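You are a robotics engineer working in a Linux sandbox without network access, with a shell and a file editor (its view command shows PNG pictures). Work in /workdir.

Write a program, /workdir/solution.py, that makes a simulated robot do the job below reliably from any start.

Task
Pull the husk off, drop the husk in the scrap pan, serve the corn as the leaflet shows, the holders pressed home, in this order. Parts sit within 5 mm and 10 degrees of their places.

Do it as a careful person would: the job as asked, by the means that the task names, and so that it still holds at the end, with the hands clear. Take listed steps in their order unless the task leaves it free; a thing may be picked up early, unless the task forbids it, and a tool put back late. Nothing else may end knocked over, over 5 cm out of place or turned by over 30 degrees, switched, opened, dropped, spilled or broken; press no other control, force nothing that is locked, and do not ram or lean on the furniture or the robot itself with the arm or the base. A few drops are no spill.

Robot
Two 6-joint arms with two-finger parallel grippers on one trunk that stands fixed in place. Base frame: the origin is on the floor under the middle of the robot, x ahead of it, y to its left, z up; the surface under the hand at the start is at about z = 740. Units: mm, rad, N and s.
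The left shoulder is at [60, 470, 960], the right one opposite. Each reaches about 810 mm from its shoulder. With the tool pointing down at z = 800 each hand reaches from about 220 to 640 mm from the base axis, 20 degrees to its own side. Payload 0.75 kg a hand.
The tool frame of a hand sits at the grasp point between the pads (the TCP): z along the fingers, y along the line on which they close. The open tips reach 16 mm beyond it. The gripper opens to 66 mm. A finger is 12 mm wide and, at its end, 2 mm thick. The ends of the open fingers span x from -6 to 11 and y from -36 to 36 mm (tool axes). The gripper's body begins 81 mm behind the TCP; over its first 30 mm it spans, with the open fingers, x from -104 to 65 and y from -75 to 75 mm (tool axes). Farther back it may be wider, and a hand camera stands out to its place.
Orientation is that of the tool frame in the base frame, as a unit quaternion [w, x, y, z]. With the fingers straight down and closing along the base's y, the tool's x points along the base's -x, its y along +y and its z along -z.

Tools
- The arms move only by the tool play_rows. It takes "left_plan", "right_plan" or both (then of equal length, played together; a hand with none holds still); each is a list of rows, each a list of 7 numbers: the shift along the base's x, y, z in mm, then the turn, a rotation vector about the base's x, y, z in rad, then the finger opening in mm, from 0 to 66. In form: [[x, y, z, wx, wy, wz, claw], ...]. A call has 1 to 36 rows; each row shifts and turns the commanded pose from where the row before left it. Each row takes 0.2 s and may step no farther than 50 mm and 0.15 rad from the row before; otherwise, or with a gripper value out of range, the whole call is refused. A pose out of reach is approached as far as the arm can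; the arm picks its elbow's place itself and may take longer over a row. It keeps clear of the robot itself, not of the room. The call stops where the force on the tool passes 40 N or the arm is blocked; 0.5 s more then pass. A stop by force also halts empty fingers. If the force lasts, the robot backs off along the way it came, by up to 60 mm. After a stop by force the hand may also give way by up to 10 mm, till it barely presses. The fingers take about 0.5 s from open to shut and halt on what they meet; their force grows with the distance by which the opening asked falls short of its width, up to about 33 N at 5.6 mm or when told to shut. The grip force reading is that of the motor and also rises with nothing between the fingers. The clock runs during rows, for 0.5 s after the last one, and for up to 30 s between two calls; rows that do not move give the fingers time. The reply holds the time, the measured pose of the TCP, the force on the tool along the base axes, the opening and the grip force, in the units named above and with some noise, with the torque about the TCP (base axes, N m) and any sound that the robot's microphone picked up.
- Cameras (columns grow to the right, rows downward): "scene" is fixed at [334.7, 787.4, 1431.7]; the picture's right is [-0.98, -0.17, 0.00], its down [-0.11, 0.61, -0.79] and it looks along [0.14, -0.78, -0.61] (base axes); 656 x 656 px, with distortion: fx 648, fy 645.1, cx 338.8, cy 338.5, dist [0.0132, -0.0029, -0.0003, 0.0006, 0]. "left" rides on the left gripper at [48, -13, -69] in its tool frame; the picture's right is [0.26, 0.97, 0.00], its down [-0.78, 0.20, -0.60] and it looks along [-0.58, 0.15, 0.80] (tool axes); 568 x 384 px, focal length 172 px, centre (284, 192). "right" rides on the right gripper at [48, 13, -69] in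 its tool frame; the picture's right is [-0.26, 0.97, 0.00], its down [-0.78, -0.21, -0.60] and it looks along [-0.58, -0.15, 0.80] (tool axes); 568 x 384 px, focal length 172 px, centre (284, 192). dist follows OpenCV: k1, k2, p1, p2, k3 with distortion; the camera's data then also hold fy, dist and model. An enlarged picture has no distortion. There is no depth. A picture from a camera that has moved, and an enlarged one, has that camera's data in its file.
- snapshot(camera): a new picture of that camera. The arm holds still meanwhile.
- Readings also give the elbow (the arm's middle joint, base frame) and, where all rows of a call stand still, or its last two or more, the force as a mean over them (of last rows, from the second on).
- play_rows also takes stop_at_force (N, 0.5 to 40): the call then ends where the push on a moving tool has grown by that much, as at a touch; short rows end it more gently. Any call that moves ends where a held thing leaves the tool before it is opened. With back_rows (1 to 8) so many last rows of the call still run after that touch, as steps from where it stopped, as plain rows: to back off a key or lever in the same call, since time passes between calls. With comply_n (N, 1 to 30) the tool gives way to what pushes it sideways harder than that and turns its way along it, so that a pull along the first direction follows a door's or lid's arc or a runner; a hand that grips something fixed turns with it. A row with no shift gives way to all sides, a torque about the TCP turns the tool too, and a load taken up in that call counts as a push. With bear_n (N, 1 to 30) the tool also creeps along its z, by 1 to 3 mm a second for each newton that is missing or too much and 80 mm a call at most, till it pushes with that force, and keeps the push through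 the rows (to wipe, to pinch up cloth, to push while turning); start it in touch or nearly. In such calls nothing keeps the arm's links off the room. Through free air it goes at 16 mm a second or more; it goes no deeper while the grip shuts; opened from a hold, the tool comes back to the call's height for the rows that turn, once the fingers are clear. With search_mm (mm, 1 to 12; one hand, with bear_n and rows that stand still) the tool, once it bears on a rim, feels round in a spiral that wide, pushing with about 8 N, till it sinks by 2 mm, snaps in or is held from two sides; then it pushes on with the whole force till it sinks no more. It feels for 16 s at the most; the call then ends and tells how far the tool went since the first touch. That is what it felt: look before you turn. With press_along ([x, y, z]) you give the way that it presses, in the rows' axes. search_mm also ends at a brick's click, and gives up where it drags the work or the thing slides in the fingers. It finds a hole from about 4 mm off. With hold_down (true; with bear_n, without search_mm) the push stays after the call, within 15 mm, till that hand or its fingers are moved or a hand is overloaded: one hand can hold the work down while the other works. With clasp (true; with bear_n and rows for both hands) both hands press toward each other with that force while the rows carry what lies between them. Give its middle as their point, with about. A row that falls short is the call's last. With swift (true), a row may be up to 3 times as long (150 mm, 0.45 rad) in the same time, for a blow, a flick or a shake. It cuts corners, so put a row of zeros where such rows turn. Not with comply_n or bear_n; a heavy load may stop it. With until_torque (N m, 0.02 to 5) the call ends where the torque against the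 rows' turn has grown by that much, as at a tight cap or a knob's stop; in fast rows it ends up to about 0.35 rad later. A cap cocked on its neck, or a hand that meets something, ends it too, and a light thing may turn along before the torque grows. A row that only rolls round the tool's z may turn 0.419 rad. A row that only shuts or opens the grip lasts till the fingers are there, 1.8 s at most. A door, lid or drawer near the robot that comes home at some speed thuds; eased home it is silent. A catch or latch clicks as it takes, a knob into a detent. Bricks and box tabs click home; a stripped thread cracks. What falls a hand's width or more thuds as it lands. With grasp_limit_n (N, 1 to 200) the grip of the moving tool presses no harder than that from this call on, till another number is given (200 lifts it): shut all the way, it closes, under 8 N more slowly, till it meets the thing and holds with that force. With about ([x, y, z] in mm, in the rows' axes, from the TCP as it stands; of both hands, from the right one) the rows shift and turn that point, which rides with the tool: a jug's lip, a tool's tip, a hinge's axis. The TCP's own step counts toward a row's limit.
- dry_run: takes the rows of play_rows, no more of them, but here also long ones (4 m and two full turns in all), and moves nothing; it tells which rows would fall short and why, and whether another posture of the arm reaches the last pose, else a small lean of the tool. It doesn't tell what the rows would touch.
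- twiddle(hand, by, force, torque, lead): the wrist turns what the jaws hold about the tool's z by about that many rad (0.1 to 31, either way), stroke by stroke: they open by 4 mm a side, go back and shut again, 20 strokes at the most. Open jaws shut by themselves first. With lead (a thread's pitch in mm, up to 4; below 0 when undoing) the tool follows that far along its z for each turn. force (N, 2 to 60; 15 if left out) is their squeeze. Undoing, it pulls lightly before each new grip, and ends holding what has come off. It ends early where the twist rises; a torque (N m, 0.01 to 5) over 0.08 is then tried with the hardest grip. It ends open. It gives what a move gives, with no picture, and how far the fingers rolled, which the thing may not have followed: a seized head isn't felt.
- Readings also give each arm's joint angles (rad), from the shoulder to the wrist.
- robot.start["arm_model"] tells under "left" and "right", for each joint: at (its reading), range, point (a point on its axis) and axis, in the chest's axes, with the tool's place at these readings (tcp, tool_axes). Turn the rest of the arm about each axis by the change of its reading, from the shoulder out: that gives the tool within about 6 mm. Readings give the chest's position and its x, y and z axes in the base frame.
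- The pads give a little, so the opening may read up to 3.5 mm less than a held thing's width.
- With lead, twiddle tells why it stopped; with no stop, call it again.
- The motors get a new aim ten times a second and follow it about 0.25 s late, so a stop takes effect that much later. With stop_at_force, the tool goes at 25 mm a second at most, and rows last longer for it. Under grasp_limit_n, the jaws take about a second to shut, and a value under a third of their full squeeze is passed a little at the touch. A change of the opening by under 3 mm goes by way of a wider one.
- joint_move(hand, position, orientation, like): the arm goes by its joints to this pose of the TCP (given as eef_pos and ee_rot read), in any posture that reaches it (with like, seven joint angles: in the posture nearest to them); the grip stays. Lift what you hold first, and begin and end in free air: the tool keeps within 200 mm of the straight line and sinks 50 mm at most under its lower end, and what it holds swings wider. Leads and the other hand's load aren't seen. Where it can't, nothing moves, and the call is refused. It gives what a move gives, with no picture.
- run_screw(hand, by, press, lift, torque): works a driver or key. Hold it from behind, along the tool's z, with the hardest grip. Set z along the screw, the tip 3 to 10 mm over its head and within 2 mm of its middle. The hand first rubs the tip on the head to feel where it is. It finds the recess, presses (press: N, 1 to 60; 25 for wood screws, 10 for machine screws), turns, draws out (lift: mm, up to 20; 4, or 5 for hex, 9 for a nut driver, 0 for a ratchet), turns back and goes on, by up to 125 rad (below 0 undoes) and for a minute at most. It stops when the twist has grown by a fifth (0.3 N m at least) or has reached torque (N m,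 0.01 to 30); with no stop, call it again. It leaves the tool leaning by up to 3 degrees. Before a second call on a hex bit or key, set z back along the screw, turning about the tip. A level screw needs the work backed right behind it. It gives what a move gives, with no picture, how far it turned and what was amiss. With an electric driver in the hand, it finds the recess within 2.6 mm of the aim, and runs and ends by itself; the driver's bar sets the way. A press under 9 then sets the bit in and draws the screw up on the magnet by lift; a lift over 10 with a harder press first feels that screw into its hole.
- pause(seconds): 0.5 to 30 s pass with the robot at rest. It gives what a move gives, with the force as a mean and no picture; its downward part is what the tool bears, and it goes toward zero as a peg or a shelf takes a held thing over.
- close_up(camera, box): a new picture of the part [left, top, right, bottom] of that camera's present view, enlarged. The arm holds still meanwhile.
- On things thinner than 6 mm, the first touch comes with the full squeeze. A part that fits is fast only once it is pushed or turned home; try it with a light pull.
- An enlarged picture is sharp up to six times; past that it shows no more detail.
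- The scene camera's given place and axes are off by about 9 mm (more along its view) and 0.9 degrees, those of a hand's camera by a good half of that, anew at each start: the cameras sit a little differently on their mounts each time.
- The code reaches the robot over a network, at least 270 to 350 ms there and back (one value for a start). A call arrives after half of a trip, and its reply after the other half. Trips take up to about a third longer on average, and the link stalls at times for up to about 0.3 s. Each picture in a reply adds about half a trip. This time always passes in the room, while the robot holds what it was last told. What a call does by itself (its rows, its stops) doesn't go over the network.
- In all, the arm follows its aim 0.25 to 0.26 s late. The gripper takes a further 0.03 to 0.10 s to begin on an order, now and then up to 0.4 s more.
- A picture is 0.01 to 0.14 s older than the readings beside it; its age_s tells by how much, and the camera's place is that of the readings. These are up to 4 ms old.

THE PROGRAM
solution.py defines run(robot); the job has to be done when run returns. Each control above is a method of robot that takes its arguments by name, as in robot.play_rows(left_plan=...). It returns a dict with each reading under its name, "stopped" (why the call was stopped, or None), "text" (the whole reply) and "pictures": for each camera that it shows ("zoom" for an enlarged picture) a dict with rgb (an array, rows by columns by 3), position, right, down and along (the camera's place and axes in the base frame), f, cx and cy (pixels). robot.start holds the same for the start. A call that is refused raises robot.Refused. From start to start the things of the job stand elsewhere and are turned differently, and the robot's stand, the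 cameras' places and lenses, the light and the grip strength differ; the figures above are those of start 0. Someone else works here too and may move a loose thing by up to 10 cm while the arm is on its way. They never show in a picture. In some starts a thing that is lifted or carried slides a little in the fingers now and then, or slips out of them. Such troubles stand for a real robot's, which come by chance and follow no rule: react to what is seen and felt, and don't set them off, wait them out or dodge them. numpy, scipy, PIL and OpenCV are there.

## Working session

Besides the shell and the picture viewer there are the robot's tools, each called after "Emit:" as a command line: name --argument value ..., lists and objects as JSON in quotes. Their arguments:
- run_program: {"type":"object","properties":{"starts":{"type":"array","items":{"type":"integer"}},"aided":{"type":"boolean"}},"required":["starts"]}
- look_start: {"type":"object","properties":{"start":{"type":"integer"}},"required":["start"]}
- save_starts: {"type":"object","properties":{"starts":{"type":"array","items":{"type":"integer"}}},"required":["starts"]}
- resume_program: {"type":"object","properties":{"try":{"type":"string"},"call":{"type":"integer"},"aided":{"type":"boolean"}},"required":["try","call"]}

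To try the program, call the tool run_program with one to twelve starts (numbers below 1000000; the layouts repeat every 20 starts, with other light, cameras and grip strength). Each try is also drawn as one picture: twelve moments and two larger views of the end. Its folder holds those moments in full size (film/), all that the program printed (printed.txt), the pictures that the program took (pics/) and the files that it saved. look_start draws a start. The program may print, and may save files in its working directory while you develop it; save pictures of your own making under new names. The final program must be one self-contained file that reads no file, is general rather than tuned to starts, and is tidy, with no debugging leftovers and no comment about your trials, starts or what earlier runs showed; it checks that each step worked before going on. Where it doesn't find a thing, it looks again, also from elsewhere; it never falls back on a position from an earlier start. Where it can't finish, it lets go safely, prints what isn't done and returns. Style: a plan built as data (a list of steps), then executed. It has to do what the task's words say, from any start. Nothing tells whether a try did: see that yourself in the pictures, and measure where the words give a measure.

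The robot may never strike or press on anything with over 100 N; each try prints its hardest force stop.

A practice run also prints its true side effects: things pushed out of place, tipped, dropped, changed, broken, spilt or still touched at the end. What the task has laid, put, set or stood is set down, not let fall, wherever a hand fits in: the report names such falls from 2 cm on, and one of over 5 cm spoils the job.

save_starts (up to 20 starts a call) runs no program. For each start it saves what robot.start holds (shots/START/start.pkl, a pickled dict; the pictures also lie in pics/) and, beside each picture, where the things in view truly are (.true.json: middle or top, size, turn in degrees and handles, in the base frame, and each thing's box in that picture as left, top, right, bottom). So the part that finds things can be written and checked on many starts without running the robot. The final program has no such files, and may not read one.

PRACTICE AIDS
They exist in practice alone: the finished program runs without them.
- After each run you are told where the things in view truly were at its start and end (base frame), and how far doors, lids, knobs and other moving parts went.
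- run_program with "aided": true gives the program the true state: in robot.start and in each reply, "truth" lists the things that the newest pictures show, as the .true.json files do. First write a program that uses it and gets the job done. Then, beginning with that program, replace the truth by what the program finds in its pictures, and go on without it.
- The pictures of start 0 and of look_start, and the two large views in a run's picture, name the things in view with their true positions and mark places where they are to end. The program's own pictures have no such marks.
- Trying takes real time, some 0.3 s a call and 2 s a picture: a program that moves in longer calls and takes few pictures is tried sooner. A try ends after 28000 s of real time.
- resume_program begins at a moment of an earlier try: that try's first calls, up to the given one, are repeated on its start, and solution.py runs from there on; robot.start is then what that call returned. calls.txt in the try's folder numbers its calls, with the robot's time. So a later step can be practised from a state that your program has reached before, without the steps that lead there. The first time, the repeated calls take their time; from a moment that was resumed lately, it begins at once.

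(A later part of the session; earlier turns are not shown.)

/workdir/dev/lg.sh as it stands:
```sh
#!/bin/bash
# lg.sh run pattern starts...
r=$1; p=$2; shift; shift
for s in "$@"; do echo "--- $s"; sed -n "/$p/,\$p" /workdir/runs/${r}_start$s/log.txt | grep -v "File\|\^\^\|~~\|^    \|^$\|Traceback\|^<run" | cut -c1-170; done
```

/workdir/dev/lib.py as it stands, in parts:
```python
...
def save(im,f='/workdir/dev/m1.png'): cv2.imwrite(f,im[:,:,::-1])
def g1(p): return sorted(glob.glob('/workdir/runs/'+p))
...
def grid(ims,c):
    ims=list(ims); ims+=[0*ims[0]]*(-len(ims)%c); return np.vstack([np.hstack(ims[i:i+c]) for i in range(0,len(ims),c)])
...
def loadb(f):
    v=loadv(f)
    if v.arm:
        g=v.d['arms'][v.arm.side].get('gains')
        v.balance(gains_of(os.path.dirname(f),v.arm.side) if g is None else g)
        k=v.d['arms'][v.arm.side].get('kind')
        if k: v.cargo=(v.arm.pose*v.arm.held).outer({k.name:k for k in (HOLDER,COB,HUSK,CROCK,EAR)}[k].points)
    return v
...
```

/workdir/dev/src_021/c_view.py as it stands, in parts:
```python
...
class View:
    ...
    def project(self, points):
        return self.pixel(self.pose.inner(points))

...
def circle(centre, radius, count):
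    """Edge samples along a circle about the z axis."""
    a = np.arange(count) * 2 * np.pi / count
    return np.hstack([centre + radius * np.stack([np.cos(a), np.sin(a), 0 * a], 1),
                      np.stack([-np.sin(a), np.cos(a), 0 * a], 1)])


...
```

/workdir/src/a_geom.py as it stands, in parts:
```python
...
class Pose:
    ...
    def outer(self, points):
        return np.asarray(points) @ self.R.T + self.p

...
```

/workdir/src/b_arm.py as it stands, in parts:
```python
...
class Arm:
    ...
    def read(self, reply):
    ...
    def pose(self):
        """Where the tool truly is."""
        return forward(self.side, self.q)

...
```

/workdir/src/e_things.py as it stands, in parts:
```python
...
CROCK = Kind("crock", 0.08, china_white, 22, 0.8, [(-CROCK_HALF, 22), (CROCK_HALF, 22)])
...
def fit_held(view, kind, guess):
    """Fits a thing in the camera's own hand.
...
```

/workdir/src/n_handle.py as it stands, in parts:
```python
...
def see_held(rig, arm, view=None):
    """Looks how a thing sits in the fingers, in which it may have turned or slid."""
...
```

```bash
cd /workdir; cat src/q_serve.py src/y_plan.py
```

```text
# ---------------------------------------------------------------- the server and the cobs

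MOST_SHIFT = 41.0       # the server is never slid farther than this from where it was found
LINE_UP = SPIKE + 5     # the gap between collar and cob at which a holder is lined up
PRESS_GRIP = in_hand(70, 17, 6)


def crock_grips(arm, point, spread=40):
    heading = heading_of(point - SHOULDER[arm.side])
    return [grip for angle in (-35, -29, -41)
            for grip in standing_grips(in_hand(angle, 12, 8), heading, spread, 0, 45)]


def tightness(rig, scene, server):
    """How tight the rest of the job would be with the server in this pose."""
    trial = copy.copy(scene)
    trial.server, trial.things, cost = server, [], 0.0
    grooves = [trial.groove(number) for number in range(4)]
    hand = np.vstack([hand_points(LET_GO[HOLDER]), PRESS_GRIP.outer(HOLDER.points)])
    for groove in grooves:
        out = -groove.R[:, 2]
        pose = aim(PRESS_GRIP, along(groove.p + (COB_END + LINE_UP) * out, out), UP)
        cost += 3 * (np.maximum(ROOM - trial.distances(pose.outer(hand))[2:], 0) ** 2).sum()
    rim = server.outer([(x, y, 5) for x in np.linspace(-PLATE_X, PLATE_X - 15, 12) for y in (-PLATE_Y, PLATE_Y)])
    cost += 5 * (np.maximum(ROOM - trial.distances(rim)[2:], 0) ** 2).sum()
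    trial.things, ring = [Thing(COB, groove) for groove in grooves[2:]], trial.ring()
    return cost + min(150, *(choose_setting(trial, arm, CROCK, crock_grips(arm, ring.p), ring)[1] for arm in rig.arms))


def roomier_place(rig, scene):
    """Where to slide the empty server so that the hands have room beside it; None if it may stay."""
    home = scene.server_found
    shifts = sorted((vec(x, y, 0) for x in (0, -12, -24) for y in range(0, 45, 5)), key=np.linalg.norm)
    goal = min((home.shifted(home.R @ shift) for shift in shifts if np.linalg.norm(shift) < MOST_SHIFT),
               key=lambda pose: tightness(rig, scene, pose) + 0.5 * np.linalg.norm(pose.p - home.p))
    gain = tightness(rig, scene, scene.server) - tightness(rig, scene, goal)
    log("slide", home.inner(scene.server.p), home.inner(goal.p), round(gain), round(tightness(rig, scene, goal)))
    return goal if gain > 40 and np.linalg.norm(goal.p - scene.server.p) > 7 else None


def make_room(rig, scene):
    """Slides the empty server a little, by its lip, if the hands would lack room beside it."""
    arm = rig.left
    for _ in range(4):
        goal = roomier_place(rig, scene)
        if goal is None:
            return
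        empty_hand(rig, scene, arm)
        lips = np.array([(x, 88.4, 0) for x in GROOVES])
        lip = lips[np.abs(unit(lips) @ scene.server.inner(goal.p)).argmax()] + (PLATE_Z + 0.5) * UP
        shift = goal.p - scene.server.p

        def on_lip():
            R = tool_axes(heading_of(scene.server.R[:, 0]) + np.pi, 0)
            return Pose(scene.server.outer(lip) - R @ vec(PAD_X, 0, TIP_Z), R)

        arm.claw = 26
        rig.go(arm, on_lip().shifted(60 * UP))
        check_server(rig, scene, arm)
        if np.linalg.norm(goal.p - scene.server.p - shift) > 12:
            continue
        rig.move(arm, on_lip().shifted(12 * UP), speed=60)
        rig.settle(arm, on_lip().shifted(12 * UP))
        rig.move(arm, on_lip().shifted(-2 * UP), speed=30, free=False)
        if 3 < rig.grip(arm, 0) < 11:
            drag(rig, scene, arm, goal.p - scene.server.p)
        rig.grip(arm, 26)
        rig.move(arm, arm.pose.shifted(70 * UP), speed=90, free=False)
        check_server(rig, scene, arm)


def drag(rig, scene, arm, shift):
    """Drags the server by a shift, and eases the pull off."""
    start = aimed = arm.pose
    step = 0.7 * shift
    for _ in range(8):
        before, aimed = aimed, aimed.shifted(step)
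        rig.ease({arm: arm.step(inverse(arm.side, aimed) - inverse(arm.side, before))})
        rest = shift - (arm.pose.p - start.p) * [1, 1, 0]
        log("drag", rest, arm.force)
        if np.linalg.norm(rest) < 3:
            break
        step = rest * min(1.1, 12 / np.linalg.norm(rest))
    scene.move_server(scene.server.shifted(shift - rest))
    rig.move(arm, arm.pose, free=False)


def cob_grips(place):
    return lying_grips(place, (62, 55, 48, 242, 235, 228), 0)


def check_laid(rig, scene, arm, cob, number, leeway):
    """Looks whether a cob lies in its groove, no farther than the leeway from the middle."""
    check_server(rig, scene, arm)
    cob.placed = False
    if not see(rig, scene, arm, cob):
        mislay(scene, cob)
        return False
    ends = scene.groove(number).inner(cob.pose.outer([(0, 0, -COB_END), (0, 0, COB_END)]))
    log("cob off", ends[:, 0], ends[:, 2].mean())
    cob.placed = np.abs(ends[:, 0]).max() < 6 and abs(ends[:, 2].mean()) < leeway
    return cob.placed


def lay_cob(rig, scene, number):
    for arm in rig.arms:
        if arm.thing and arm.thing.kind is not COB:
            empty_hand(rig, scene, arm)
    if not rig.left.thing and not rig.right.thing:
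        near = scene.groove(number).p - 100 * scene.server.R[:, 0]
        cobs = sorted(find(rig, scene, COB), key=lambda cob: np.linalg.norm(cob.pose.p - near))
        take(rig, scene, *first_in_reach(scene, rig.arms, cobs, cob_grips), cob_grips)
    arm = rig.left if rig.left.thing else rig.right
    way = np.sign(arm.held.R[0, 2]) * INWARD[arm.side]

    def place():
        return along(scene.groove(number).p, way * scene.server.R[:, 1])

    grips = [Grip(arm.held, wrist) for wrist in banked(place(), (0, 8, -8, 16, -16))]
    grip, _ = choose_setting(scene, arm, COB, grips, place())
    if grip is None:
        empty_hand(rig, scene, arm)
        raise Trouble(f"the {arm.side} hand cannot reach groove {number + 1}")
    carry(rig, scene, arm, grip.pose(place()).shifted(28 * UP))
    expected = scene.server
    see_held(rig, arm, check_server(rig, scene, arm))
    if not number and np.linalg.norm(scene.server.p - expected.p) > 15 and roomier_place(rig, scene):
        raise Setback("the server has been moved to where the hands lack room")
    set_down(rig, arm, grip.wrist, place())
    cob = let_go(rig, scene, arm, up=65)
    cob.pose = place()
    if not check_laid(rig, scene, arm, cob, number, 4.2):
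        raise Trouble("the cob does not lie in the middle of its groove")
    scene.served.append(cob)


# ---------------------------------------------------------------- the crock

def fetch_crock(rig, scene, arm, held):
    """Gets the crock into this hand, to be held so. If it is out of its reach, the other hand brings it nearer."""
    other = rig.other(arm)

    def grips(place):
        return standing_grips(held, heading_of(place.p - SHOULDER[arm.side]), 40, 0, 45)

    if not other.thing:
        if not any(thing.kind is CROCK for thing in scene.things + scene.lost):
            scene.lost.append(Thing(CROCK, scene.tray.shifted(-100 * scene.tray.R[:, 1])))
        crock = find(rig, scene, CROCK)[0]
        if not choose_grip(scene, arm, crock, grips):
            take(rig, scene, other, crock, lambda place: crock_grips(other, place.p, 30))
    if other.thing:
        put_aside(rig, scene, other, vec(300, -100 * INWARD[arm.side], 0),
                  lambda place: choose_setting(scene, arm, CROCK, grips(place), place)[1])
    take(rig, scene, arm, find(rig, scene, CROCK)[0], grips)


def set_crock(rig, scene):
    ring = scene.ring()
    settings = {arm: choose_setting(scene, arm, CROCK, crock_grips(arm, ring.p), ring) for arm in rig.arms}
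    arm = min(rig.arms, key=lambda arm: settings[arm][1] + 25 * (arm is rig.left))
    grip = settings[arm][0]
    log("crock by", arm.side, [round(s[1]) if s[0] else None for s in settings.values()])
    if grip is None:
        raise Trouble("neither hand reaches the ring")
    if not arm.thing:
        fetch_crock(rig, scene, arm, grip.held)
    carry(rig, scene, arm, aim(arm.held, ring, grip.wrist).shifted(60 * UP + 50 * grip.wrist))
    check_server(rig, scene, arm)
    for shift in ((0, 0), (0, 0), (2, 0), (-2, 0), (0, 2), (0, -2)):
        see_held(rig, arm)
        ring = scene.ring().shifted(vec(*shift, 0))
        if set_down(rig, arm, grip.wrist, ring) < 3:
            break
        rig.move(arm, aim(arm.held, ring, grip.wrist).shifted(26 * UP), speed=40)
    crock = let_go(rig, scene, arm, up=50)
    crock.pose = scene.ring()
    check_server(rig, scene, arm)
    if not see(rig, scene, arm, crock):
        mislay(scene, crock)
        raise Trouble("the crock is not seen in the ring")
    log("crock off", crock.pose.p - scene.ring().p)
    if np.linalg.norm(crock.pose.p - scene.ring().p) > 3.5:
        raise Trouble("the crock does not sit in the ring")
    crock.placed = True


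# ---------------------------------------------------------------- the plan

def get_ready(rig, scene):
    for arm in rig.arms:
        rig.sync(arm, inverse(arm.side, PARKED[arm.side]))
    scene.server = scene.server_found = calibrate(rig)


def clear_hands(rig, scene):
    for arm in rig.arms:
        rig.park(arm)


PLAN = [("measure the arms against the server", get_ready),
        ("find the pan and the holders", survey_right),
        ("find the cobs", survey_left),
        ("pull the husk off", pull_husk),
        ("drop the husk in the scrap pan", drop_husk),
        ("make room round the server", make_room),
        *[step for number in range(4) for step in
          ((f"lay cob {number + 1} in its groove", lay_cob, number),
           (f"press the holders of cob {number + 1} home", fit_holders, number))],
        ("set the butter crock in the ring", set_crock),
        ("take the hands clear", clear_hands)]
TRIES = 8      # for each step


def recover(rig, scene):
    """Takes stock after a step has failed: notes what has slipped, lets go of what is fast, and lifts the hands."""
    rig.note(rig.robot.pause(seconds=0.5))
    for arm in rig.arms:
        if slipped(arm):
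            thing, arm.thing, arm.bound = arm.thing, None, False
            if thing is not rig.other(arm).thing:
                thing.pose = arm.pose * arm.held
                scene.lost.append(thing)
            rig.grip(arm, LET_GO[thing.kind])
    for arm in rig.arms:
        if arm.bound:
            let_go(rig, scene, arm, up=55)
        elif not arm.thing and arm.claw < 20:
            rig.grip(arm, 26)
        if arm.lowest(arm.pose) < SAFE_Z - 10:
            rig.move(arm, arm.raised(arm.pose), speed=90, free=False)


def attempt(action, *arguments):
    """Carries an action out, and returns what went wrong, if anything."""
    rig = arguments[0]
    try:
        action(*arguments)
    except (Trouble, rig.robot.Refused) as trouble:
        log(traceback.format_exc())
        return trouble
    return None


def run(robot):
    rig, scene = Rig(robot), Scene()
    failures, index = [0] * len(PLAN), 0
    while index < len(PLAN) and failures[index] < TRIES:
        name, action, *arguments = PLAN[index]
        trouble = attempt(action, rig, scene, *arguments)
        if trouble is None:
            index += 1
            continue
        print(f"Trouble at '{name}': {trouble}")
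        failures[index] += 1
        index -= isinstance(trouble, Setback)
        attempt(recover, rig, scene)
    if index < len(PLAN):
        for arm in rig.arms:
            attempt(empty_hand, rig, scene, arm)
        attempt(clear_hands, rig, scene)
        print("Not done: " + "; ".join(name for name, *_ in PLAN[index:-1]))
    else:
        print("Done.")
```

```bash
cd /workdir; cat src/r_holders.py
```

```text
# ---------------------------------------------------------------- the holders

GIVE = vec(10, 4.8, 4.3, 20, 10.5, 25) / 1000      # rad by which the joints yield to 1 N m
RISES = (0, 1.5, -1.5, 0, 3, -3, 0.8, -0.8, 4.5)   # heights at which a spike is tried, from the likeliest one
TEST_DEPTH = 5.0                                   # how far a spike is sent to find out whether it goes in


def top_grips(scene):
    return lambda place: standing_grips(in_hand(-37, 37, 8), heading_of(scene.block.R[:, 1]), 20, 0, 35)


def side_grips(place):
    return [grip for angle in (68, 65) for grip in standing_grips(in_hand(angle, 21, 7), -35 * DEG, 30, 10, 30, 5)]


def floor_grips(place):
    return lying_grips(place, (70, 62, 78), 17, depth=9.5, up=45)


def draw_holder(rig, scene, grips, far):
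    """The right hand draws a holder out of the block: from the leftmost row, the far or the near one."""
    def turn_of(holder):
        x, y, _ = scene.block.inner(holder.pose.p)
        return -y - (0.2 if far else -0.2) * x

    holders = sorted((holder for holder in scene.loose(HOLDER) if holder.upright), key=turn_of)
    take(rig, scene, *first_in_reach(scene, [rig.right], holders, grips), grips, top_grips(scene))
    rig.move(rig.right, rig.right.pose.shifted(35 * UP), speed=50, free=False)
    check_hold(rig.right)


def fetch_holder(rig, scene, arm):
    """Gets a holder into a hand, crosswise. The left one is passed those from the block by the right one."""
    right = rig.right
    if not (right.thing and stands_in_hand(right)):
        for holder in find(rig, scene, HOLDER):
            if not holder.upright and choose_grip(scene, arm, holder, floor_grips):
                return take(rig, scene, arm, holder, floor_grips)
        if arm is right:
            return draw_holder(rig, scene, side_grips, far=False)
        empty_hand(rig, scene, right)
        draw_holder(rig, scene, top_grips(scene), far=True)
    hand_over(rig, scene, right, along(vec(370, 120, 860), vec(0, -np.sin(16 * DEG), np.cos(16 * DEG))), vec(0, -1, 0),
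              lambda place: [Grip(in_hand(70, 14.5, 9), unit(np.cross(place.R[:, 2], [1, 0, 0])), back=35)])


class End:
    """One end of a cob, and the hand that presses a holder into it.

    Gaps are those between the collar and the end face as it was first seen."""

    def __init__(self, arm, cob):
        self.arm, self.cob = arm, cob
        self.out = -INWARD[arm.side] * np.sign(cob.axis[1]) * unit(cob.axis * [1, 1, 0])
        self.hole = vec(*cob.pose.p[:2], TABLE + COB_AXIS_Z) + COB_END * self.out
        self.wrist, self.lift = UP, np.zeros(3)      # the side on which the wrist is; how far over the hole it aims
        self.moved = None                            # how far the face has gone outward since it was first seen
        self.picture = self.pictured = None          # the end before the spike touched it, and how far it had moved
        self.force = 0.0

    def pose(self, gap, shift=0):
        return aim(self.arm.held, along(self.hole + gap * self.out + shift, self.out), self.wrist)

    @property
    def gap(self):
        return ((self.arm.pose * self.arm.held).p - self.hole) @ self.out

    @property
    def aside(self):
        """How far the collar is off the hole's axis."""
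        return (self.arm.pose * self.arm.held).p - self.hole - self.gap * self.out

    @property
    def entered(self):
        return self.arm.side in self.cob.holders

    def choose_wrist(self, rig, scene):
        """Leans the hand so that it has room. A holder that sits too badly for that is laid down to be taken anew."""
        def squeeze(wrist):
            self.wrist = wrist
            return scene.squeeze(self.arm, [self.pose(LINE_UP), self.pose(4)], self.arm.width, scene.served)

        self.wrist = roomiest(banked(along(self.hole, self.out), (0, 6, -6, 12, -12, 18, -18)), squeeze)
        if self.wrist is None:
            empty_hand(rig, scene, self.arm)
            raise Trouble(f"the {self.arm.side} hand has no room beside the cob")

    def come_near(self, rig, scene):
        arm = self.arm
        self.choose_wrist(rig, scene)
        rig.go(arm, self.pose(LINE_UP + 3, 32 * UP), alone=False)
        check_hold(arm)
        see_held(rig, arm)
        self.choose_wrist(rig, scene)
        log("wrist", self.wrist * 57, arm.held.p)
        rig.move(arm, self.pose(LINE_UP + 4, 32 * UP), self.pose(LINE_UP + 2), speed=50)
        check_hold(arm)

    def take_hold(self, rig, scene):
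        """Grips the holder that already sticks in this end."""
        take(rig, scene, self.arm, self.cob.holders[self.arm.side],
             lambda place: [Grip(PRESS_GRIP, wrist, up=50) for wrist in banked(place, (0, 6, -6, 12, -12))])
        self.arm.bound, self.moved, self.wrist = True, 0.0, -self.arm.pose.R[:, 2]
        self.hole = (self.arm.pose * self.arm.held).p - self.gap * self.out

    def see_hole(self, rig):
        """Looks at the holder and the hole in one picture, from farther back if the hole does not show."""
        arm, guess = self.arm, self.hole + (self.moved or 0) * self.out
        face = along(guess, self.out).outer(turned_part((0, 24)))
        for _ in range(3):
            arm.thing.pose = arm.pose * arm.held
            view = rig.look_closely(arm, np.vstack([arm.thing.surroundings(), face]))
            see_held(rig, arm, view)
            ray = find_hole(view, guess, self.out)
            if ray is not None:
                hole = view.pose.p + ray * (guess[2] - view.pose.p[2]) / ray[2]
                log("hole", arm.side, view.name[:4], hole - guess)
                self.moved = 0.0 if self.moved is None else (hole - self.hole) @ self.out
                self.hole = hole - self.moved * self.out
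                return
            rig.move(arm, arm.pose.shifted(3 * self.out + 4 * UP), speed=25)
        raise Trouble(f"the {arm.side} hand does not see the hole in the cob")

    def push(self, gap, force):
        """The command that takes the collar to this gap along the hole's axis, against a force if that isn't None."""
        arm = self.arm
        command = arm.steer(self.pose(gap, self.lift), self.out * (force is not None))
        harder, self.force = (force or 0) - self.force, force or 0
        return command + GIVE * joint_torques(arm.side, arm.aim, -harder * self.out, self.hole)

    def depth(self, rig):
        """How deep the spike is in the cob."""
        shift = cob_shift(self.picture, rig.look(self.arm), self.hole + self.pictured * self.out, self.out)
        self.moved = self.moved if shift is None else self.pictured + shift
        return SPIKE - self.gap + self.moved

    def note_entry(self):
        """From now on the hand keeps to where the spike has gone in, and bears the cob rather than leans on it."""
        self.cob.holders[self.arm.side] = self.arm.thing
        self.arm.thing.placed = self.arm.bound = True
        self.arm.rise += 0.6 * (self.lift[2] - self.arm.rise)
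        self.lift = (self.lift + self.aside) / 2 + 0.7 * UP


def push(rig, gaps, force=None):
    rig.ease({end.arm: end.push(gap, force) for end, gap in gaps.items()})
    log("push", force and round(force), *[f"{g:.1f}:{e.gap:.1f}{e.aside[[0, 2]].round(1)}F{e.arm.force[1]}" for e, g in gaps.items()])
    check_hold(*rig.arms)


def line_up(rig, ends, rise):
    """Glides the spikes to just before their holes, and this much above them."""
    for end in ends:
        end.see_hole(rig)
        end.lift, end.force = (end.arm.rise + rise) * UP, 0.0
    for ahead in (5.2, 3.7, 2.6, 1.8):
        push(rig, {end: end.moved + SPIKE + ahead for end in ends})
    for _ in range(3):
        astray = [end for end in ends if np.linalg.norm(np.cross(end.arm.error, end.out)) > 0.7]
        if astray:
            push(rig, {end: end.moved + SPIKE + 1.5 for end in astray})
    for end in ends:
        end.picture, end.pictured = rig.look(end.arm), end.moved


def try_spikes(rig, ends):
    """Sends spikes that are lined up against their holes, and a little farther if it isn't clear that they go in."""
    for depth, force in ((0, 0), (2, 1), (TEST_DEPTH, 2)):
        push(rig, {end: end.moved + SPIKE - depth for end in ends}, force)
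    depths = {end: end.depth(rig) for end in ends}
    log("depth", [(end.arm.side, round(d, 1)) for end, d in depths.items()])
    unsure = [end for end in ends if 1.2 < depths[end] < 3.3]
    if unsure:
        push(rig, {end: end.pictured + SPIKE - TEST_DEPTH - 2.5 * (end in unsure) for end in ends}, 3)
        depths = {end: end.depth(rig) for end in ends}
        log("depth", [(end.arm.side, round(d, 1)) for end, d in depths.items()])
    for end in ends:
        if depths[end] >= 3.3:
            end.note_entry()


def enter(rig, ends):
    """Gets both spikes into their holes; a spike that misses is tried at another height."""
    for rise in RISES:
        outside = [end for end in ends if not end.entered]
        if not outside:
            return
        line_up(rig, outside, rise)
        try_spikes(rig, outside)
        missed = [end for end in ends if not end.entered]
        if len(missed) == 1 and len(outside) == 2:
            # The spike that is in goes deeper and backs the cob; the other one stops the cob where it lay.
            for shift, force in ((3, 4), (TEST_DEPTH, 4), (TEST_DEPTH, 0)):
                push(rig, {end: SPIKE - TEST_DEPTH + (-shift if end.entered else shift) for end in ends}, force)
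        for end in missed:
            end.moved = end.gap - SPIKE + (TEST_DEPTH / 2 if len(outside) == 1 else 0)
        if missed:
            rig.follow({end.arm: end.arm.line(end.pose(end.moved + LINE_UP + 2)) for end in missed}, 25, free=False)
    if not all(end.entered for end in ends):
        raise Trouble("a spike does not go into its hole")


def press_home(rig, ends, centring):
    """Presses both holders in against each other, and brings the cob to the middle of its groove meanwhile."""
    left, right = ends
    firsts = np.maximum([end.gap - end.moved for end in ends], 0)
    snaps, force, lead = rig.snaps + max(1, np.sum(firsts > 1.5)), 2.0, (left.moved - right.moved) / 2

    def press(gap):
        nonlocal lead
        gaps = np.minimum(gap, firsts)
        push(rig, {left: gaps[0] + lead, right: gaps[1] - lead}, force)
        lead = np.clip(lead + 0.5 * (centring - (left.gap - gaps[0] - right.gap + gaps[1]) / 2), -9, 9)
        return (left.gap + right.gap - gaps.sum()) / 2

    for gap in (11, 8, 5, 2, *[0] * 10):
        behind = press(gap)
        if force >= 30 or rig.snaps >= snaps:
            break
        force = min(force + np.clip(1.2 * behind, 3 * (gap == 0), 5), 30)
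    for force in (0.5 * force, 0, 0):
        press(0)


def holders_home(rig, scene, number):
    """Looks from above how a cob and its holders lie. Returns whether all three are where they belong."""
    arm, cob = rig.left, scene.served[number]
    rig.go(arm, viewpoint(arm, cob.pose.p, 90, 20, 0, 215))
    stuck, cob.holders, cob.doubted = list(cob.holders.values()), {}, False
    mislay(scene, *stuck)
    laid = check_laid(rig, scene, arm, cob, number, 9 if stuck else 5.5)
    for end in [End(hand, cob) for hand in rig.arms if stuck and cob in scene.things]:
        holder = Thing(HOLDER, along(end.hole, end.out))
        view = rig.look_closely(arm, holder.surroundings())
        fit = max((fit_round(view, HOLDER, holder.pose.shifted(gap * end.out), LYING) for gap in (0, 8, 15)),
                  key=lambda fit: fit.quality)
        log("collar", view.name[:4], round(fit.quality, 2), scene.groove(number).inner(fit.pose.p))
        if fit.quality > 0.35 and stuck:
            scene.lost.remove(stuck.pop())
            holder.pose, holder.placed, cob.holders[end.arm.side] = fit.pose, True, holder
            scene.things += [holder] * bool(laid)
    if not laid:
        scene.served.pop()
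        cob.doubted = bool(cob.holders)
        raise Setback("the cob has left its place")
    collars = [scene.groove(number).inner(holder.pose.p)[2] for holder in cob.holders.values()]
    return len(collars) == 2 and np.ptp(collars) < 2 * COB_END + 3 and abs(np.mean(collars)) < 3.8


def fit_holders(rig, scene, number):
    cob = scene.served[number]
    if cob.doubted and holders_home(rig, scene, number):
        return
    ends = [End(arm, cob) for arm in rig.arms]
    for end in ends:
        if end.entered:
            empty_hand(rig, scene, end.arm)
    for end in ends:
        if not end.entered and not end.arm.thing:
            fetch_holder(rig, scene, end.arm)
    cob.doubted = True
    for end in sorted(ends, key=lambda end: end.entered):
        (end.take_hold if end.entered else end.come_near)(rig, scene)
    enter(rig, ends)
    press_home(rig, ends, -scene.server.inner(cob.pose.p)[1])
    for end in ends:
        let_go(rig, scene, end.arm, up=55)
    cob.pose = scene.groove(number)
    if not holders_home(rig, scene, number):
        raise Trouble("the holders are not home, or the cob is not in the middle")
```

```bash
cd /workdir; for s in 40 47 51; do echo "--- $s"; grep -n "=====" runs/026_start$s/log.txt | cut -c1-90 | tr '\n' ';'; echo; done; dev/lg.sh 026 "set the butter" 40 47 | head -70
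```

```text
--- 40
1:[0s #0] ===== measure the arms against the server;3:[78s #30] ===== find the pan and the holders;6:[83s #34] ===== find the cobs;9:[86s #36] ===== pull the husk off;16:[126s #56] ===== drop the husk in the scrap pan;22:[169s #77] ===== make room round the server;30:[196s #93] ===== lay cob 1 in its groove;40:[238s #117] ===== press the holders of cob 1 home;81:[359s #187] ===== lay cob 2 in its groove;91:[403s #208] ===== press the holders of cob 2 home;116:[452s #233] ===== press the holders of cob 2 home;158:[530s #283] ===== lay cob 3 in its groove;168:[566s #305] ===== press the holders of cob 3 home;212:[681s #370] ===== lay cob 4 in its groove;222:[725s #391] ===== press the holders of cob 4 home;262:[837s #453] ===== set the butter crock in the ring;289:[900s #475] ===== set the butter crock in the ring;311:[907s #480] ===== set the butter crock in the ring;333:[913s #485] ===== set the butter crock in the ring;
--- 47
1:[0s #0] ===== measure the arms against the server;3:[77s #30] ===== find the pan and the holders;5:[79s #32] ===== find the cobs;8:[83s #34] ===== pull the husk off;15:[122s #54] ===== drop the husk in the scrap pan;21:[159s #72] ===== make room round the server;23:[159s #72] ===== lay cob 1 in its groove;42:[196s #94] ===== lay cob 1 in its groove;52:[228s #117] ===== press the holders of cob 1 home;153:[417s #238] ===== press the holders of cob 1 home;176:[440s #253] ===== press the holders of cob 1 home;182:[444s #259] ===== lay cob 2 in its groove;192:[484s #284] ===== press the holders of cob 2 home;242:[610s #351] ===== press the holders of cob 2 home;265:[629s #363] ===== press the holders of cob 2 home;271:[633s #369] ===== lay cob 3 in its groove;281:[679s #392] ===== press the holders of cob 3 home;334:[811s #465] =====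 press the holders of cob 3 home;357:[828s #476] ===== press the holders of cob 3 home;363:[833s #482] ===== lay cob 4 in its groove;373:[870s #506] ===== press the holders of cob 4 home;415:[979s #567] ===== set the butter crock in the ring;446:[1056s #607] ===== set the butter crock in the ring;468:[1063s #612] ===== set the butter crock in the ring;490:[1069s #617] ===== set the butter crock in the ring;
--- 51
1:[0s #0] ===== measure the arms against the server;3:[76s #30] ===== find the pan and the holders;6:[81s #34] ===== find the cobs;9:[84s #36] ===== pull the husk off;16:[116s #51] ===== drop the husk in the scrap pan;22:[151s #68] ===== make room round the server;30:[177s #83] ===== lay cob 1 in its groove;40:[215s #106] ===== press the holders of cob 1 home;79:[319s #168] ===== lay cob 2 in its groove;89:[364s #191] ===== press the holders of cob 2 home;129:[478s #253] ===== lay cob 3 in its groove;139:[521s #275] ===== press the holders of cob 3 home;181:[637s #338] ===== lay cob 4 in its groove;191:[676s #363] ===== press the holders of cob 4 home;231:[778s #422] ===== set the butter crock in the ring;257:[813s #437] ===== set the butter crock in the ring;279:[820s #442] ===== set the butter crock in the ring;301:[826s #447] ===== set the butter crock in the ring;
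--- 40
[837s #453] ===== set the butter crock in the ring
[837s #453] crock by right [0, 1]
[842s #455] search crock v106 [(0.15), (0.14), (0.7), (0.1), (0.04), (0.05), (0.3), (0.25), (0.04), (0.17)]
[842s #456] confirm crock 0.73 [ 375.2 -385.8  770.1] [ 0. -0.  1.]
[855s #459] see crock v108 [(0.0), (0.59), (0.08)] [-25.   18.6   0.2]
[868s #462] see crock v109 [(0.55), (0.56), (0.03)] [0.3 0.1 0.2]
[879s #468] shut right crock 42.9 [0.5 0.2 0.1]
[895s #472] server v110 0.55 46 [-1.2 -0.   1.2  0.  -0.1  0.1]
[895s #473] held crock v111 0.64 [ 4.8  0.5 -0.3] 16.0
[895s #473] TROUBLE set the butter crock in  the right hand cannot follow a line to [566.   9. 848.]
[900s #475] ===== set the butter crock in the ring
[900s #475] crock by right [0, 1]
[902s #477] server v112 0.62 70 [ 0.6 -0.2  0.7  0.  -0.1  0. ]
[902s #478] held crock v113 0.66 [-0.  -0.1 -0.7] 17.0
[902s #478] TROUBLE set the butter crock in  the right hand cannot follow a line to [567.   9. 845.]
[907s #480] ===== set the butter crock in the ring
[907s #480] crock by right [0, 1]
[908s #482] server v114 0.58 65 [ 0.  -0.9  1.2  0.  -0.1  0.3]
[908s #483] held crock v115 0.71 [-0.1  0.   0.3] 17.0
[908s #483] TROUBLE set the butter crock in  the right hand cannot follow a line to [567.   9. 839.]
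[913s #485] ===== set the butter crock in the ring
[913s #485] crock by right [0, 1]
[915s #487] server v116 0.61 70 [ 0.1 -0.5  1.3 -0.  -0.1  0.2]
[915s #488] held crock v117 0.71 [ 0.4 -0.3 -1.4] 18.0
[915s #488] TROUBLE set the butter crock in  the right hand cannot follow a line to [567.   8. 841.]
[920s #490] GAVE UP
--- 47
[979s #567] ===== set the butter crock in the ring
[979s #567] crock by left [0, None]
[983s #569] search crock v131 [(0.25), (0.6), (0.06), (0.35), (0.14), (0.12), (0.06), (0.13), (0.11), (0.11)]
[983s #570] confirm crock 0.66 [ 353.4 -392.8  770.2] [-0.  0.  1.]
[989s #572] see crock v133 [(0.64)] [0.6 0.6 0.2]
[1000s #578] shut right crock 42.8 [ 0.4 -0.5 -0.9]
[1000s #578] aside [302. 124. 758.] [0. 0. 1.]
[1023s #588] hover [-1.2 -0.9 -1.5]
[1027s #591] set down [0.4 0.1 3.5] [-2.2 -4.6  3.8]
[1037s #596] see crock v134 [(0.48), (0.48), (0.23)] [2.1 1.7 0.2]
[1047s #602] shut left crock 42.6 [ 1.2 -1.5 -0. ]
[1051s #604] server v135 0.6 45 [-0.6  0.4  0.9 -0.  -0.1  0.1]
[1051s #605] held crock v136 0.67 [ 5.6 -1.7 -2.4] 14.0
[1051s #605] TROUBLE set the butter crock in  the left hand cannot follow a line to [580.  48. 842.]
[1056s #607] ===== set the butter crock in the ring
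[1056s #607] crock by left [0, None]
[1058s #609] server v137 0.65 48 [-0.2 -0.3  0.4  0.  -0.   0.1]
[1058s #610] held crock v138 0.68 [-0.2  0.3  0.7] 14.0
[1058s #610] TROUBLE set the butter crock in  the left hand cannot follow a line to [580.  49. 841.]
[1063s #612] ===== set the butter crock in the ring
[1063s #612] crock by left [0, None]
[1065s #614] server v139 0.69 53 [ 0.1 -0.3  0.7  0.  -0.  -0. ]
[1065s #615] held crock v140 0.72 [ 0.2  1.2 -0.3] 15.0
[1065s #615] TROUBLE set the butter crock in  the left hand cannot follow a line to [581.  49. 830.]
[1069s #617] ===== set the butter crock in the ring
[1069s #617] crock by left [0, None]
[1072s #619] server v141 0.73 61 [-0.1  0.6  0.7  0.  -0.  -0.2]
[1072s #620] held crock v142 0.7 [-0.2  0.7  1.2] 16.0
[1072s #620] TROUBLE set the butter crock in  the left hand cannot follow a line to [581.  49. 826.]
[1076s #622] GAVE UP
```

```bash
cd /workdir; grep -h "hover\|set down\|cob off\|shut .* cob\|held cob" runs/026_start{40,47,51,41,42,58}/log.txt | cut -c1-120 | head -120; cat dev/lib.py
```

```text
[213s #100] shut left cob 43.7 [-0.6 -0.1 -0.4]
[216s #102] held cob v025 0.87 [ 1.  -0.8 -1.2] 60.0
[230s #110] hover [-1.   1.3 -1.8]
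[234s #113] set down [ 1.2 -2.3  2.9] [-4.3  4.   4. ]
[238s #117] cob off [-0.8  1.3] -0.30934854112608434
[359s #185] cob off [0.1 1.5] 1.2429323787454365
[374s #191] shut left cob 43.7 [-0.1 -0.  -0.8]
[382s #193] held cob v044 0.84 [ 1.6  0.2 -0.3] 118.0
[395s #201] hover [-2.   0.5 -1.7]
[400s #204] set down [ 2.8 -1.7  2.2] [-4.9  4.4  1.4]
[403s #208] cob off [0.4 0.2] -0.3991726476669015
[530s #281] cob off [1.4 1.7] -0.34372699431277454
[542s #288] shut left cob 43.7 [-0.7 -0.2 -1.2]
[545s #290] held cob v069 0.8 [ 1.5 -0.7 -0.6] 61.0
[558s #298] hover [-1.2 -0.  -1.2]
[562s #301] set down [ 2.8 -1.4  3.2] [-5.5  5.4  1.3]
[566s #305] cob off [-1.2  0.9] 0.07745046100188802
[681s #368] cob off [-0.4  2.1] 0.7447225964339808
[696s #374] shut left cob 43.7 [-0.  -0.1  0.1]
[704s #376] held cob v088 0.81 [ 1.4  0.5 -0.3] 62.0
[717s #384] hover [-1.8 -0.6 -0.6]
[721s #387] set down [ 3.4 -1.7  5. ] [-1.8  1.4 -0.4]
[725s #391] cob off [1.1 1.7] -2.301063782644654
[837s #451] cob off [2.5 4.1] 0.3405751563939603
[169s #76] shut left cob 43.7 [-0.6  0.4  0.7]
[172s #78] held cob v022 0.9 [-1.4 -1.2 -0.1] 60.0
[185s #86] hover [-1.5 -0.3 -1.7]
[189s #89] set down [ 2.5 -3.7  2.6] [-4.2  4.5  1.7]
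[193s #93] cob off [ 2.2 -1.1] -7.0721637794064165
[206s #100] shut left cob 43.7 [ 0.6 -1.7  0.6]
[207s #102] held cob v026 0.85 [-0.4 -1.   0.2] 49.0
[220s #110] hover [-0.9 -0.6 -0.5]
[224s #113] set down [ 0.8 -1.5  0.3] [-2.4  1.3  1.6]
[228s #117] cob off [-1.  -1.2] -3.875007652139111
[413s #235] cob off [1.2 1.1] 0.6754232340651285
[444s #257] cob off [1.  1.6] 0.26385331945571266
[460s #267] shut left cob 43.7 [-1.9  0.5 -0.9]
[464s #269] held cob v063 0.82 [-1.5 -1.3 -0. ] 58.0
[476s #277] hover [-0.9  0.3 -1.3]
[481s #280] set down [ 1.2 -0.5  2.5] [-3.3  2.5  1.5]
[484s #284] cob off [-0.9 -0.2] -1.707073646219662
[606s #348] cob off [1.6 1.4] -0.21621412318734912
[633s #367] cob off [1.8 0.9] 1.816084625226658
[649s #374] shut left cob 43.7 [-0.6 -0.5 -1.1]
[658s #377] held cob v088 0.7 [-1.  -3.3  3. ] 114.0
[671s #385] hover [2.2 0.8 0.8]
[675s #388] set down [ 2.4 -0.8  6.3] [0.1 1.6 7.3]
[679s #392] cob off [-1.8  2.8] -1.7745113113664814
[807s #462] cob off [1.3 1.8] 0.40824567863408134
[833s #480] cob off [1.1 2.2] 0.869347646800513
[847s #489] shut left cob 43.7 [-0.3 -0.1 -0.6]
[850s #491] held cob v113 0.78 [ 0.1 -1.5  1.3] 59.0
[863s #499] hover [ 0.2  0.4 -1.3]
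[867s #502] set down [ 2.8 -1.   5.7] [-1.8  2.2  2.3]
[870s #506] cob off [-0.2 -0.4] -3.177033032022166
[979s #565] cob off [2.  1.4] 1.3657442676796734
[1023s #588] hover [-1.2 -0.9 -1.5]
[1027s #591] set down [0.4 0.1 3.5] [-2.2 -4.6  3.8]
[191s #89] shut left cob 43.8 [0.4 0.4 0.3]
[195s #91] held cob v025 0.94 [-2.4 -1.3 -0.1] 62.0
[207s #99] hover [-0.9 -0.1 -1.2]
[211s #102] set down [ 0.1 -0.1 -0.2] [-0.8  0.9  0.6]
[215s #106] cob off [-0.2  0.9] -1.9124319969100938
[319s #166] cob off [-1.   1.4] 0.6210132001635102
[335s #173] shut left cob 43.8 [-0.5  0.2 -0.6]
[344s #176] held cob v044 0.89 [-0.2 -0.9  2.5] 59.0
[357s #184] hover [ 0.   0.3 -1.2]
[361s #187] set down [ 2.1 -2.   3.1] [-2.5  2.2  0.3]
[364s #191] cob off [ 2.3 -0.8] -2.7289677118726132
[478s #251] cob off [0.9 1. ] -0.3904765123638825
[492s #257] shut left cob 43.8 [ 0.1 -0.1  0.4]
[501s #260] held cob v063 0.82 [-1.1 -0.7  1.7] 119.0
[513s #268] hover [-0.8  1.6 -1.4]
[518s #271] set down [0.5 0.9 0.1] [-3.6  2.9  1.3]
[521s #275] cob off [-0.1 -0.2] -0.9198478049772945
[637s #336] cob off [0.6 2.1] 0.2369761726348969
[652s #346] shut left cob 43.8 [ 0.3  0.3 -1.2]
[656s #348] held cob v082 0.83 [ 0.2 -1.4  2.4] 59.0
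[668s #356] hover [-0.3 -0.1 -0.9]
[672s #359] set down [ 1.1 -0.8  4.1] [-7.3  5.9  0.4]
[676s #363] cob off [-0.6  1. ] -0.5166123507723199
[778s #420] cob off [-0.7  3.4] 0.81292613468095
[204s #94] shut left cob 43.6 [-1.4 -0.2 -0.9]
[208s #96] held cob v026 0.86 [ 0.  -1.7 -0.3] 60.0
[221s #104] hover [-0.8 -0.4 -0.5]
[225s #107] set down [ 2.7 -3.   3.9] [-3.2  2.9  2.6]
[229s #111] cob off [ 2.2 -0.4] -3.4713115713691565
[347s #177] cob off [ 1.5 -0.2] -0.10355718537804393
[366s #186] shut left cob 43.6 [-0.2  0.2 -1. ]
[374s #188] held cob v045 0.8 [-1.2 -1.   0.5] 60.0
[387s #196] hover [-0.9  0.2 -0.8]
[392s #199] set down [ 2.7 -2.6  2. ] [-1.4 -0.2  0.9]
[395s #203] cob off [-0.8 -0.5] -4.264878012561191
[416s #212] shut left cob 43.6 [-1.3  0.9 -1.6]
[432s #221] hover [-0.3  1.6 -1.1]
[437s #224] set down [ 1.4 -1.   3.9] [-4.7  4.7 11.8]
[456s #236] shut left cob 44.0 [-0.5  1.1 -1. ]
[467s #239] held cob v050 0.71 [-3.8 -1.6  5.6] 59.0
[481s #247] hover [11.8 -7.5 34.6]
[493s #256] held cob v051 0.54 [ 0.2 -0.3 -1.2] 59.0
[182s #83] shut left cob 43.7 [-0.8  0.3 -0.6]
[186s #85] held cob v023 0.91 [-0.8 -1.5 -0.5] 60.0
[199s #93] hover [-0.7  0.4 -0.7]
[204s #96] set down [ 1.2 -1.6  1.1] [-2.9  4.1  0.1]
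[207s #100] cob off [-0.9  0.6] -1.9653290428955046
[322s #160] cob off [-0.3  0.9] 0.3749508506622945
[343s #170] shut left cob 43.7 [-0.4  1.  -0.9]
[351s #172] held cob v042 0.87 [-1.2 -0.8  0.6] 60.0
[364s #180] hover [-1.4  0.5 -1.9]
[368s #183] set down [ 2.3 -2.5  0.4] [-4.1  4.2  0. ]
[372s #187] cob off [ 0.3 -0.9] -5.444400358116866
[390s #194] shut left cob 43.7 [ 0.  -0.5  0.4]
[398s #196] held cob v046 0.76 [-1.  -0.7  0.3] 60.0
[412s #204] hover [ 6.5 -8.3 32. ]
[422s #212] held cob v047 0.75 [-0.6  0.1 -0.6] 59.0
[436s #220] hover [ 5.4 -7.3 31. ]
[467s #235] hover [ 0.3  1.1 -1.4]
[472s #238] set down [ 1.6 -1.2  0.8] [-3.5  2.1  2.6]
[211s #98] shut left cob 43.7 [-1.1  0.3 -1.1]
[214s #100] held cob v025 0.9 [-0.6 -1.7 -0.6] 60.0
import pickle,glob,time,json,sys
exec(''.join(open(f).read() for f in sorted(glob.glob('/workdir/src/[a-y]_*.py'))))
def log(*a):
    if VERB: print(*a)
VERB=True
np.set_printoptions(precision=2,suppress=True,linewidth=200)
def start(st): return pickle.load(open(f'/workdir/shots/{st}/start.pkl','rb'))
def things(st): return json.load(open(f'/workdir/shots/{st}/pics/000_scene.true.json'))['things']
class FakeArm: pass
def loadv(f):
    """view saved by the harness"""
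    f=f.replace('.png','').replace('.pkl',''); d=pickle.load(open(f+'.pkl','rb')); R=d['R']
    v=View(dict(rgb=cv2.imread(f+'.png')[:,:,::-1],f=d['f'],cx=d['centre'][0],cy=d['centre'][1],position=d['p'],right=R[:,0],down=R[:,1],along=R[:,2]))
    v.arms={}
    for side,a in d['arms'].items():
        arm=Arm.__new__(Arm); arm.side=side; arm.reading=a['reading']; arm.offset=a['offset']; arm.mount=Pose(a['mp'],a['mR']); arm.width=a['width']; arm.thing=None; arm.held=a.get('held') and Pose(*a['held']); v.arms[side]=arm
    if d['side']: v.arm=v.arms[d['side']]; v.reading=v.arm.reading; v.width=v.arm.width
    v.truth=d['truth']; v.server=d['server'] and Pose(*d['server']); v.name=f; v.d=d
    return v
def rectify(v,P,ur,vr,s):
    u=np.arange(ur[0],ur[1],1/s); w=np.arange(vr[1],vr[0],-1/s); U,V=np.meshgrid(u,w)
    im=v.sample(v.rgb,v.project(P.outer(np.stack([U,V,0*U],-1)))).copy()
    for a in range(int(np.ceil(ur[0]/10)*10),int(ur[1]),10):
        x=int((a-ur[0])*s); cv2.line(im,(x,0),(x,8),(255,0,0),1)
        if a%20==0: cv2.putText(im,str(a),(x-10,20),0,.35,(255,0,0),1)
    for a in range(int(np.ceil(vr[0]/10)*10),int(vr[1]),10):
        y=int((vr[1]-a)*s); cv2.line(im,(0,y),(8,y),(255,0,0),1); cv2.putText(im,str(a),(10,y+4),0,.35,(255,0,0),1)
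    return im
def save(im,f='/workdir/dev/m1.png'): cv2.imwrite(f,im[:,:,::-1])
def g1(p): return sorted(glob.glob('/workdir/runs/'+p))
def draw(v,fit,im=None,s=1):
    im=cv2.resize(v.rgb,None,fx=s,fy=s,interpolation=cv2.INTER_CUBIC) if im is None else im
    if fit is not None and fit.score>0:
        for p,g in zip(fit.at,fit.good): cv2.circle(im,(int(p[0]*s),int(p[1]*s)),1,(255,0,255) if g else (255,0,0),-1)
    return im
def label(im,t): cv2.putText(im,str(t),(3,12),0,.42,(255,0,255),1); return im
def grid(ims,c):
    ims=list(ims); ims+=[0*ims[0]]*(-len(ims)%c); return np.vstack([np.hstack(ims[i:i+c]) for i in range(0,len(ims),c)])
import os
def gains_of(run,side):
    f=f'{run}/gains_{side}.npy'
    if not os.path.exists(f):
        vs=[loadv(g) for g in sorted(glob.glob(run+f'/v*_{side}_calibrate.png'))]
        if not vs: return np.ones(3)
        gs=[]
        for v in vs:
            fit=seek_server(v)
            if fit: gs.append(white_balance([v],fit.server))
        np.save(f,np.median(gs,0))
    return np.load(f)
def loadb(f):
    v=loadv(f)
    if v.arm:
        g=v.d['arms'][v.arm.side].get('gains')
        v.balance(gains_of(os.path.dirname(f),v.arm.side) if g is None else g)
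        k=v.d['arms'][v.arm.side].get('kind')
        if k: v.cargo=(v.arm.pose*v.arm.held).outer({k.name:k for k in (HOLDER,COB,HUSK,CROCK,EAR)}[k].points)
    return v
_src=open('/workdir/dev/dbg.py').read(); KINDS={k.name:k for k in (HOLDER,COB,HUSK,CROCK,EAR)}
exec(_src[_src.index('def thaw'):_src.index('def mark')])
def state(run,call=None):
    fs=sorted(glob.glob(f'/workdir/runs/{run}/state*.pkl'),key=lambda f:int(f.split('state')[-1][:-4]))
    top,memo,i,_=pickle.load(open(fs[-1] if call is None else f'/workdir/runs/{run}/state{call}.pkl','rb')); scene,L,R=thaw(top,memo,{})
    rig=Rig.__new__(Rig); rig.left,rig.right,rig.arms=L,R,(L,R); return rig,scene
```

```bash
cd /workdir/dev; cat > t60.py <<'E'
exec(open('lib.py').read())
ims=[]
for f in g1('026_start40/v11[1357]*.png')[:2]+g1('026_start47/v136*.png')+g1('026_start51/v*see_held.png')[-4:-3]:
    v=loadb(f); arm=v.arm
    t=[t for t in v.truth if 'crock' in t['name']]
    print(f, t and {k:t[0][k] for k in t[0] if k in('centre','tilt','yaw')})
    P=arm.pose*arm.held; print(' believed',P.p,P.R[:,2], 'tool z',arm.pose.R[:,2])
    fit=fit_held(v,CROCK,P); print(' fit',fit.pose.p,fit.pose.R[:,2],fit.quality)
    im=v.rgb.copy()
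    for p in v.project(P.outer(CROCK.points)): cv2.circle(im,(int(p[0]),int(p[1])),1,(0,255,0),-1)
    for p in v.project(fit.pose.outer(CROCK.points)): cv2.circle(im,(int(p[0]),int(p[1])),1,(255,0,0),-1)
    ims.append(cv2.resize(im,(568,384)))
save(grid(ims,2))
E
python3 t60.py
```

```text
/workdir/runs/026_start40/v111_right_see_held.png {'centre': [528.0, -10.0, 830.0], 'yaw': -132.0, 'tilt': 1}
 believed [528.09  -6.83 831.32] [-0.01 -0.    1.  ] tool z [ 0.55  0.23 -0.81]
 fit [529.27  -9.63 834.78] [-0.16  0.07  0.98] 0.5385482674599625
/workdir/runs/026_start40/v113_right_see_held.png {'centre': [523.0, -15.0, 826.0], 'yaw': -119.0, 'tilt': 20}
 believed [527.39  -9.86 828.92] [-0.01 -0.    1.  ] tool z [ 0.26  0.11 -0.96]
 fit [527.16  -9.87 829.55] [ 0.01 -0.01  1.  ] 0.6560899442130195
/workdir/runs/026_start47/v136_left_see_held.png {'centre': [574.0, 95.0, 826.0], 'yaw': -42.0, 'tilt': 1}
 believed [575.05  94.05 825.07] [ 0.01 -0.01  1.  ] tool z [ 0.11 -0.56 -0.82]
 fit [576.83  94.57 827.65] [-0.04  0.07  1.  ] 0.8284835294680285
/workdir/runs/026_start51/v104_right_see_held.png {'centre': [527.0, -15.0, 829.0], 'yaw': -79.0, 'tilt': 1}
 believed [524.16 -19.42 828.94] [-0.02  0.01  1.  ] tool z [ 0.58  0.11 -0.81]
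 fit [524.39 -19.47 830.41] [-0.01  0.06  1.  ] 0.804690513237146
```

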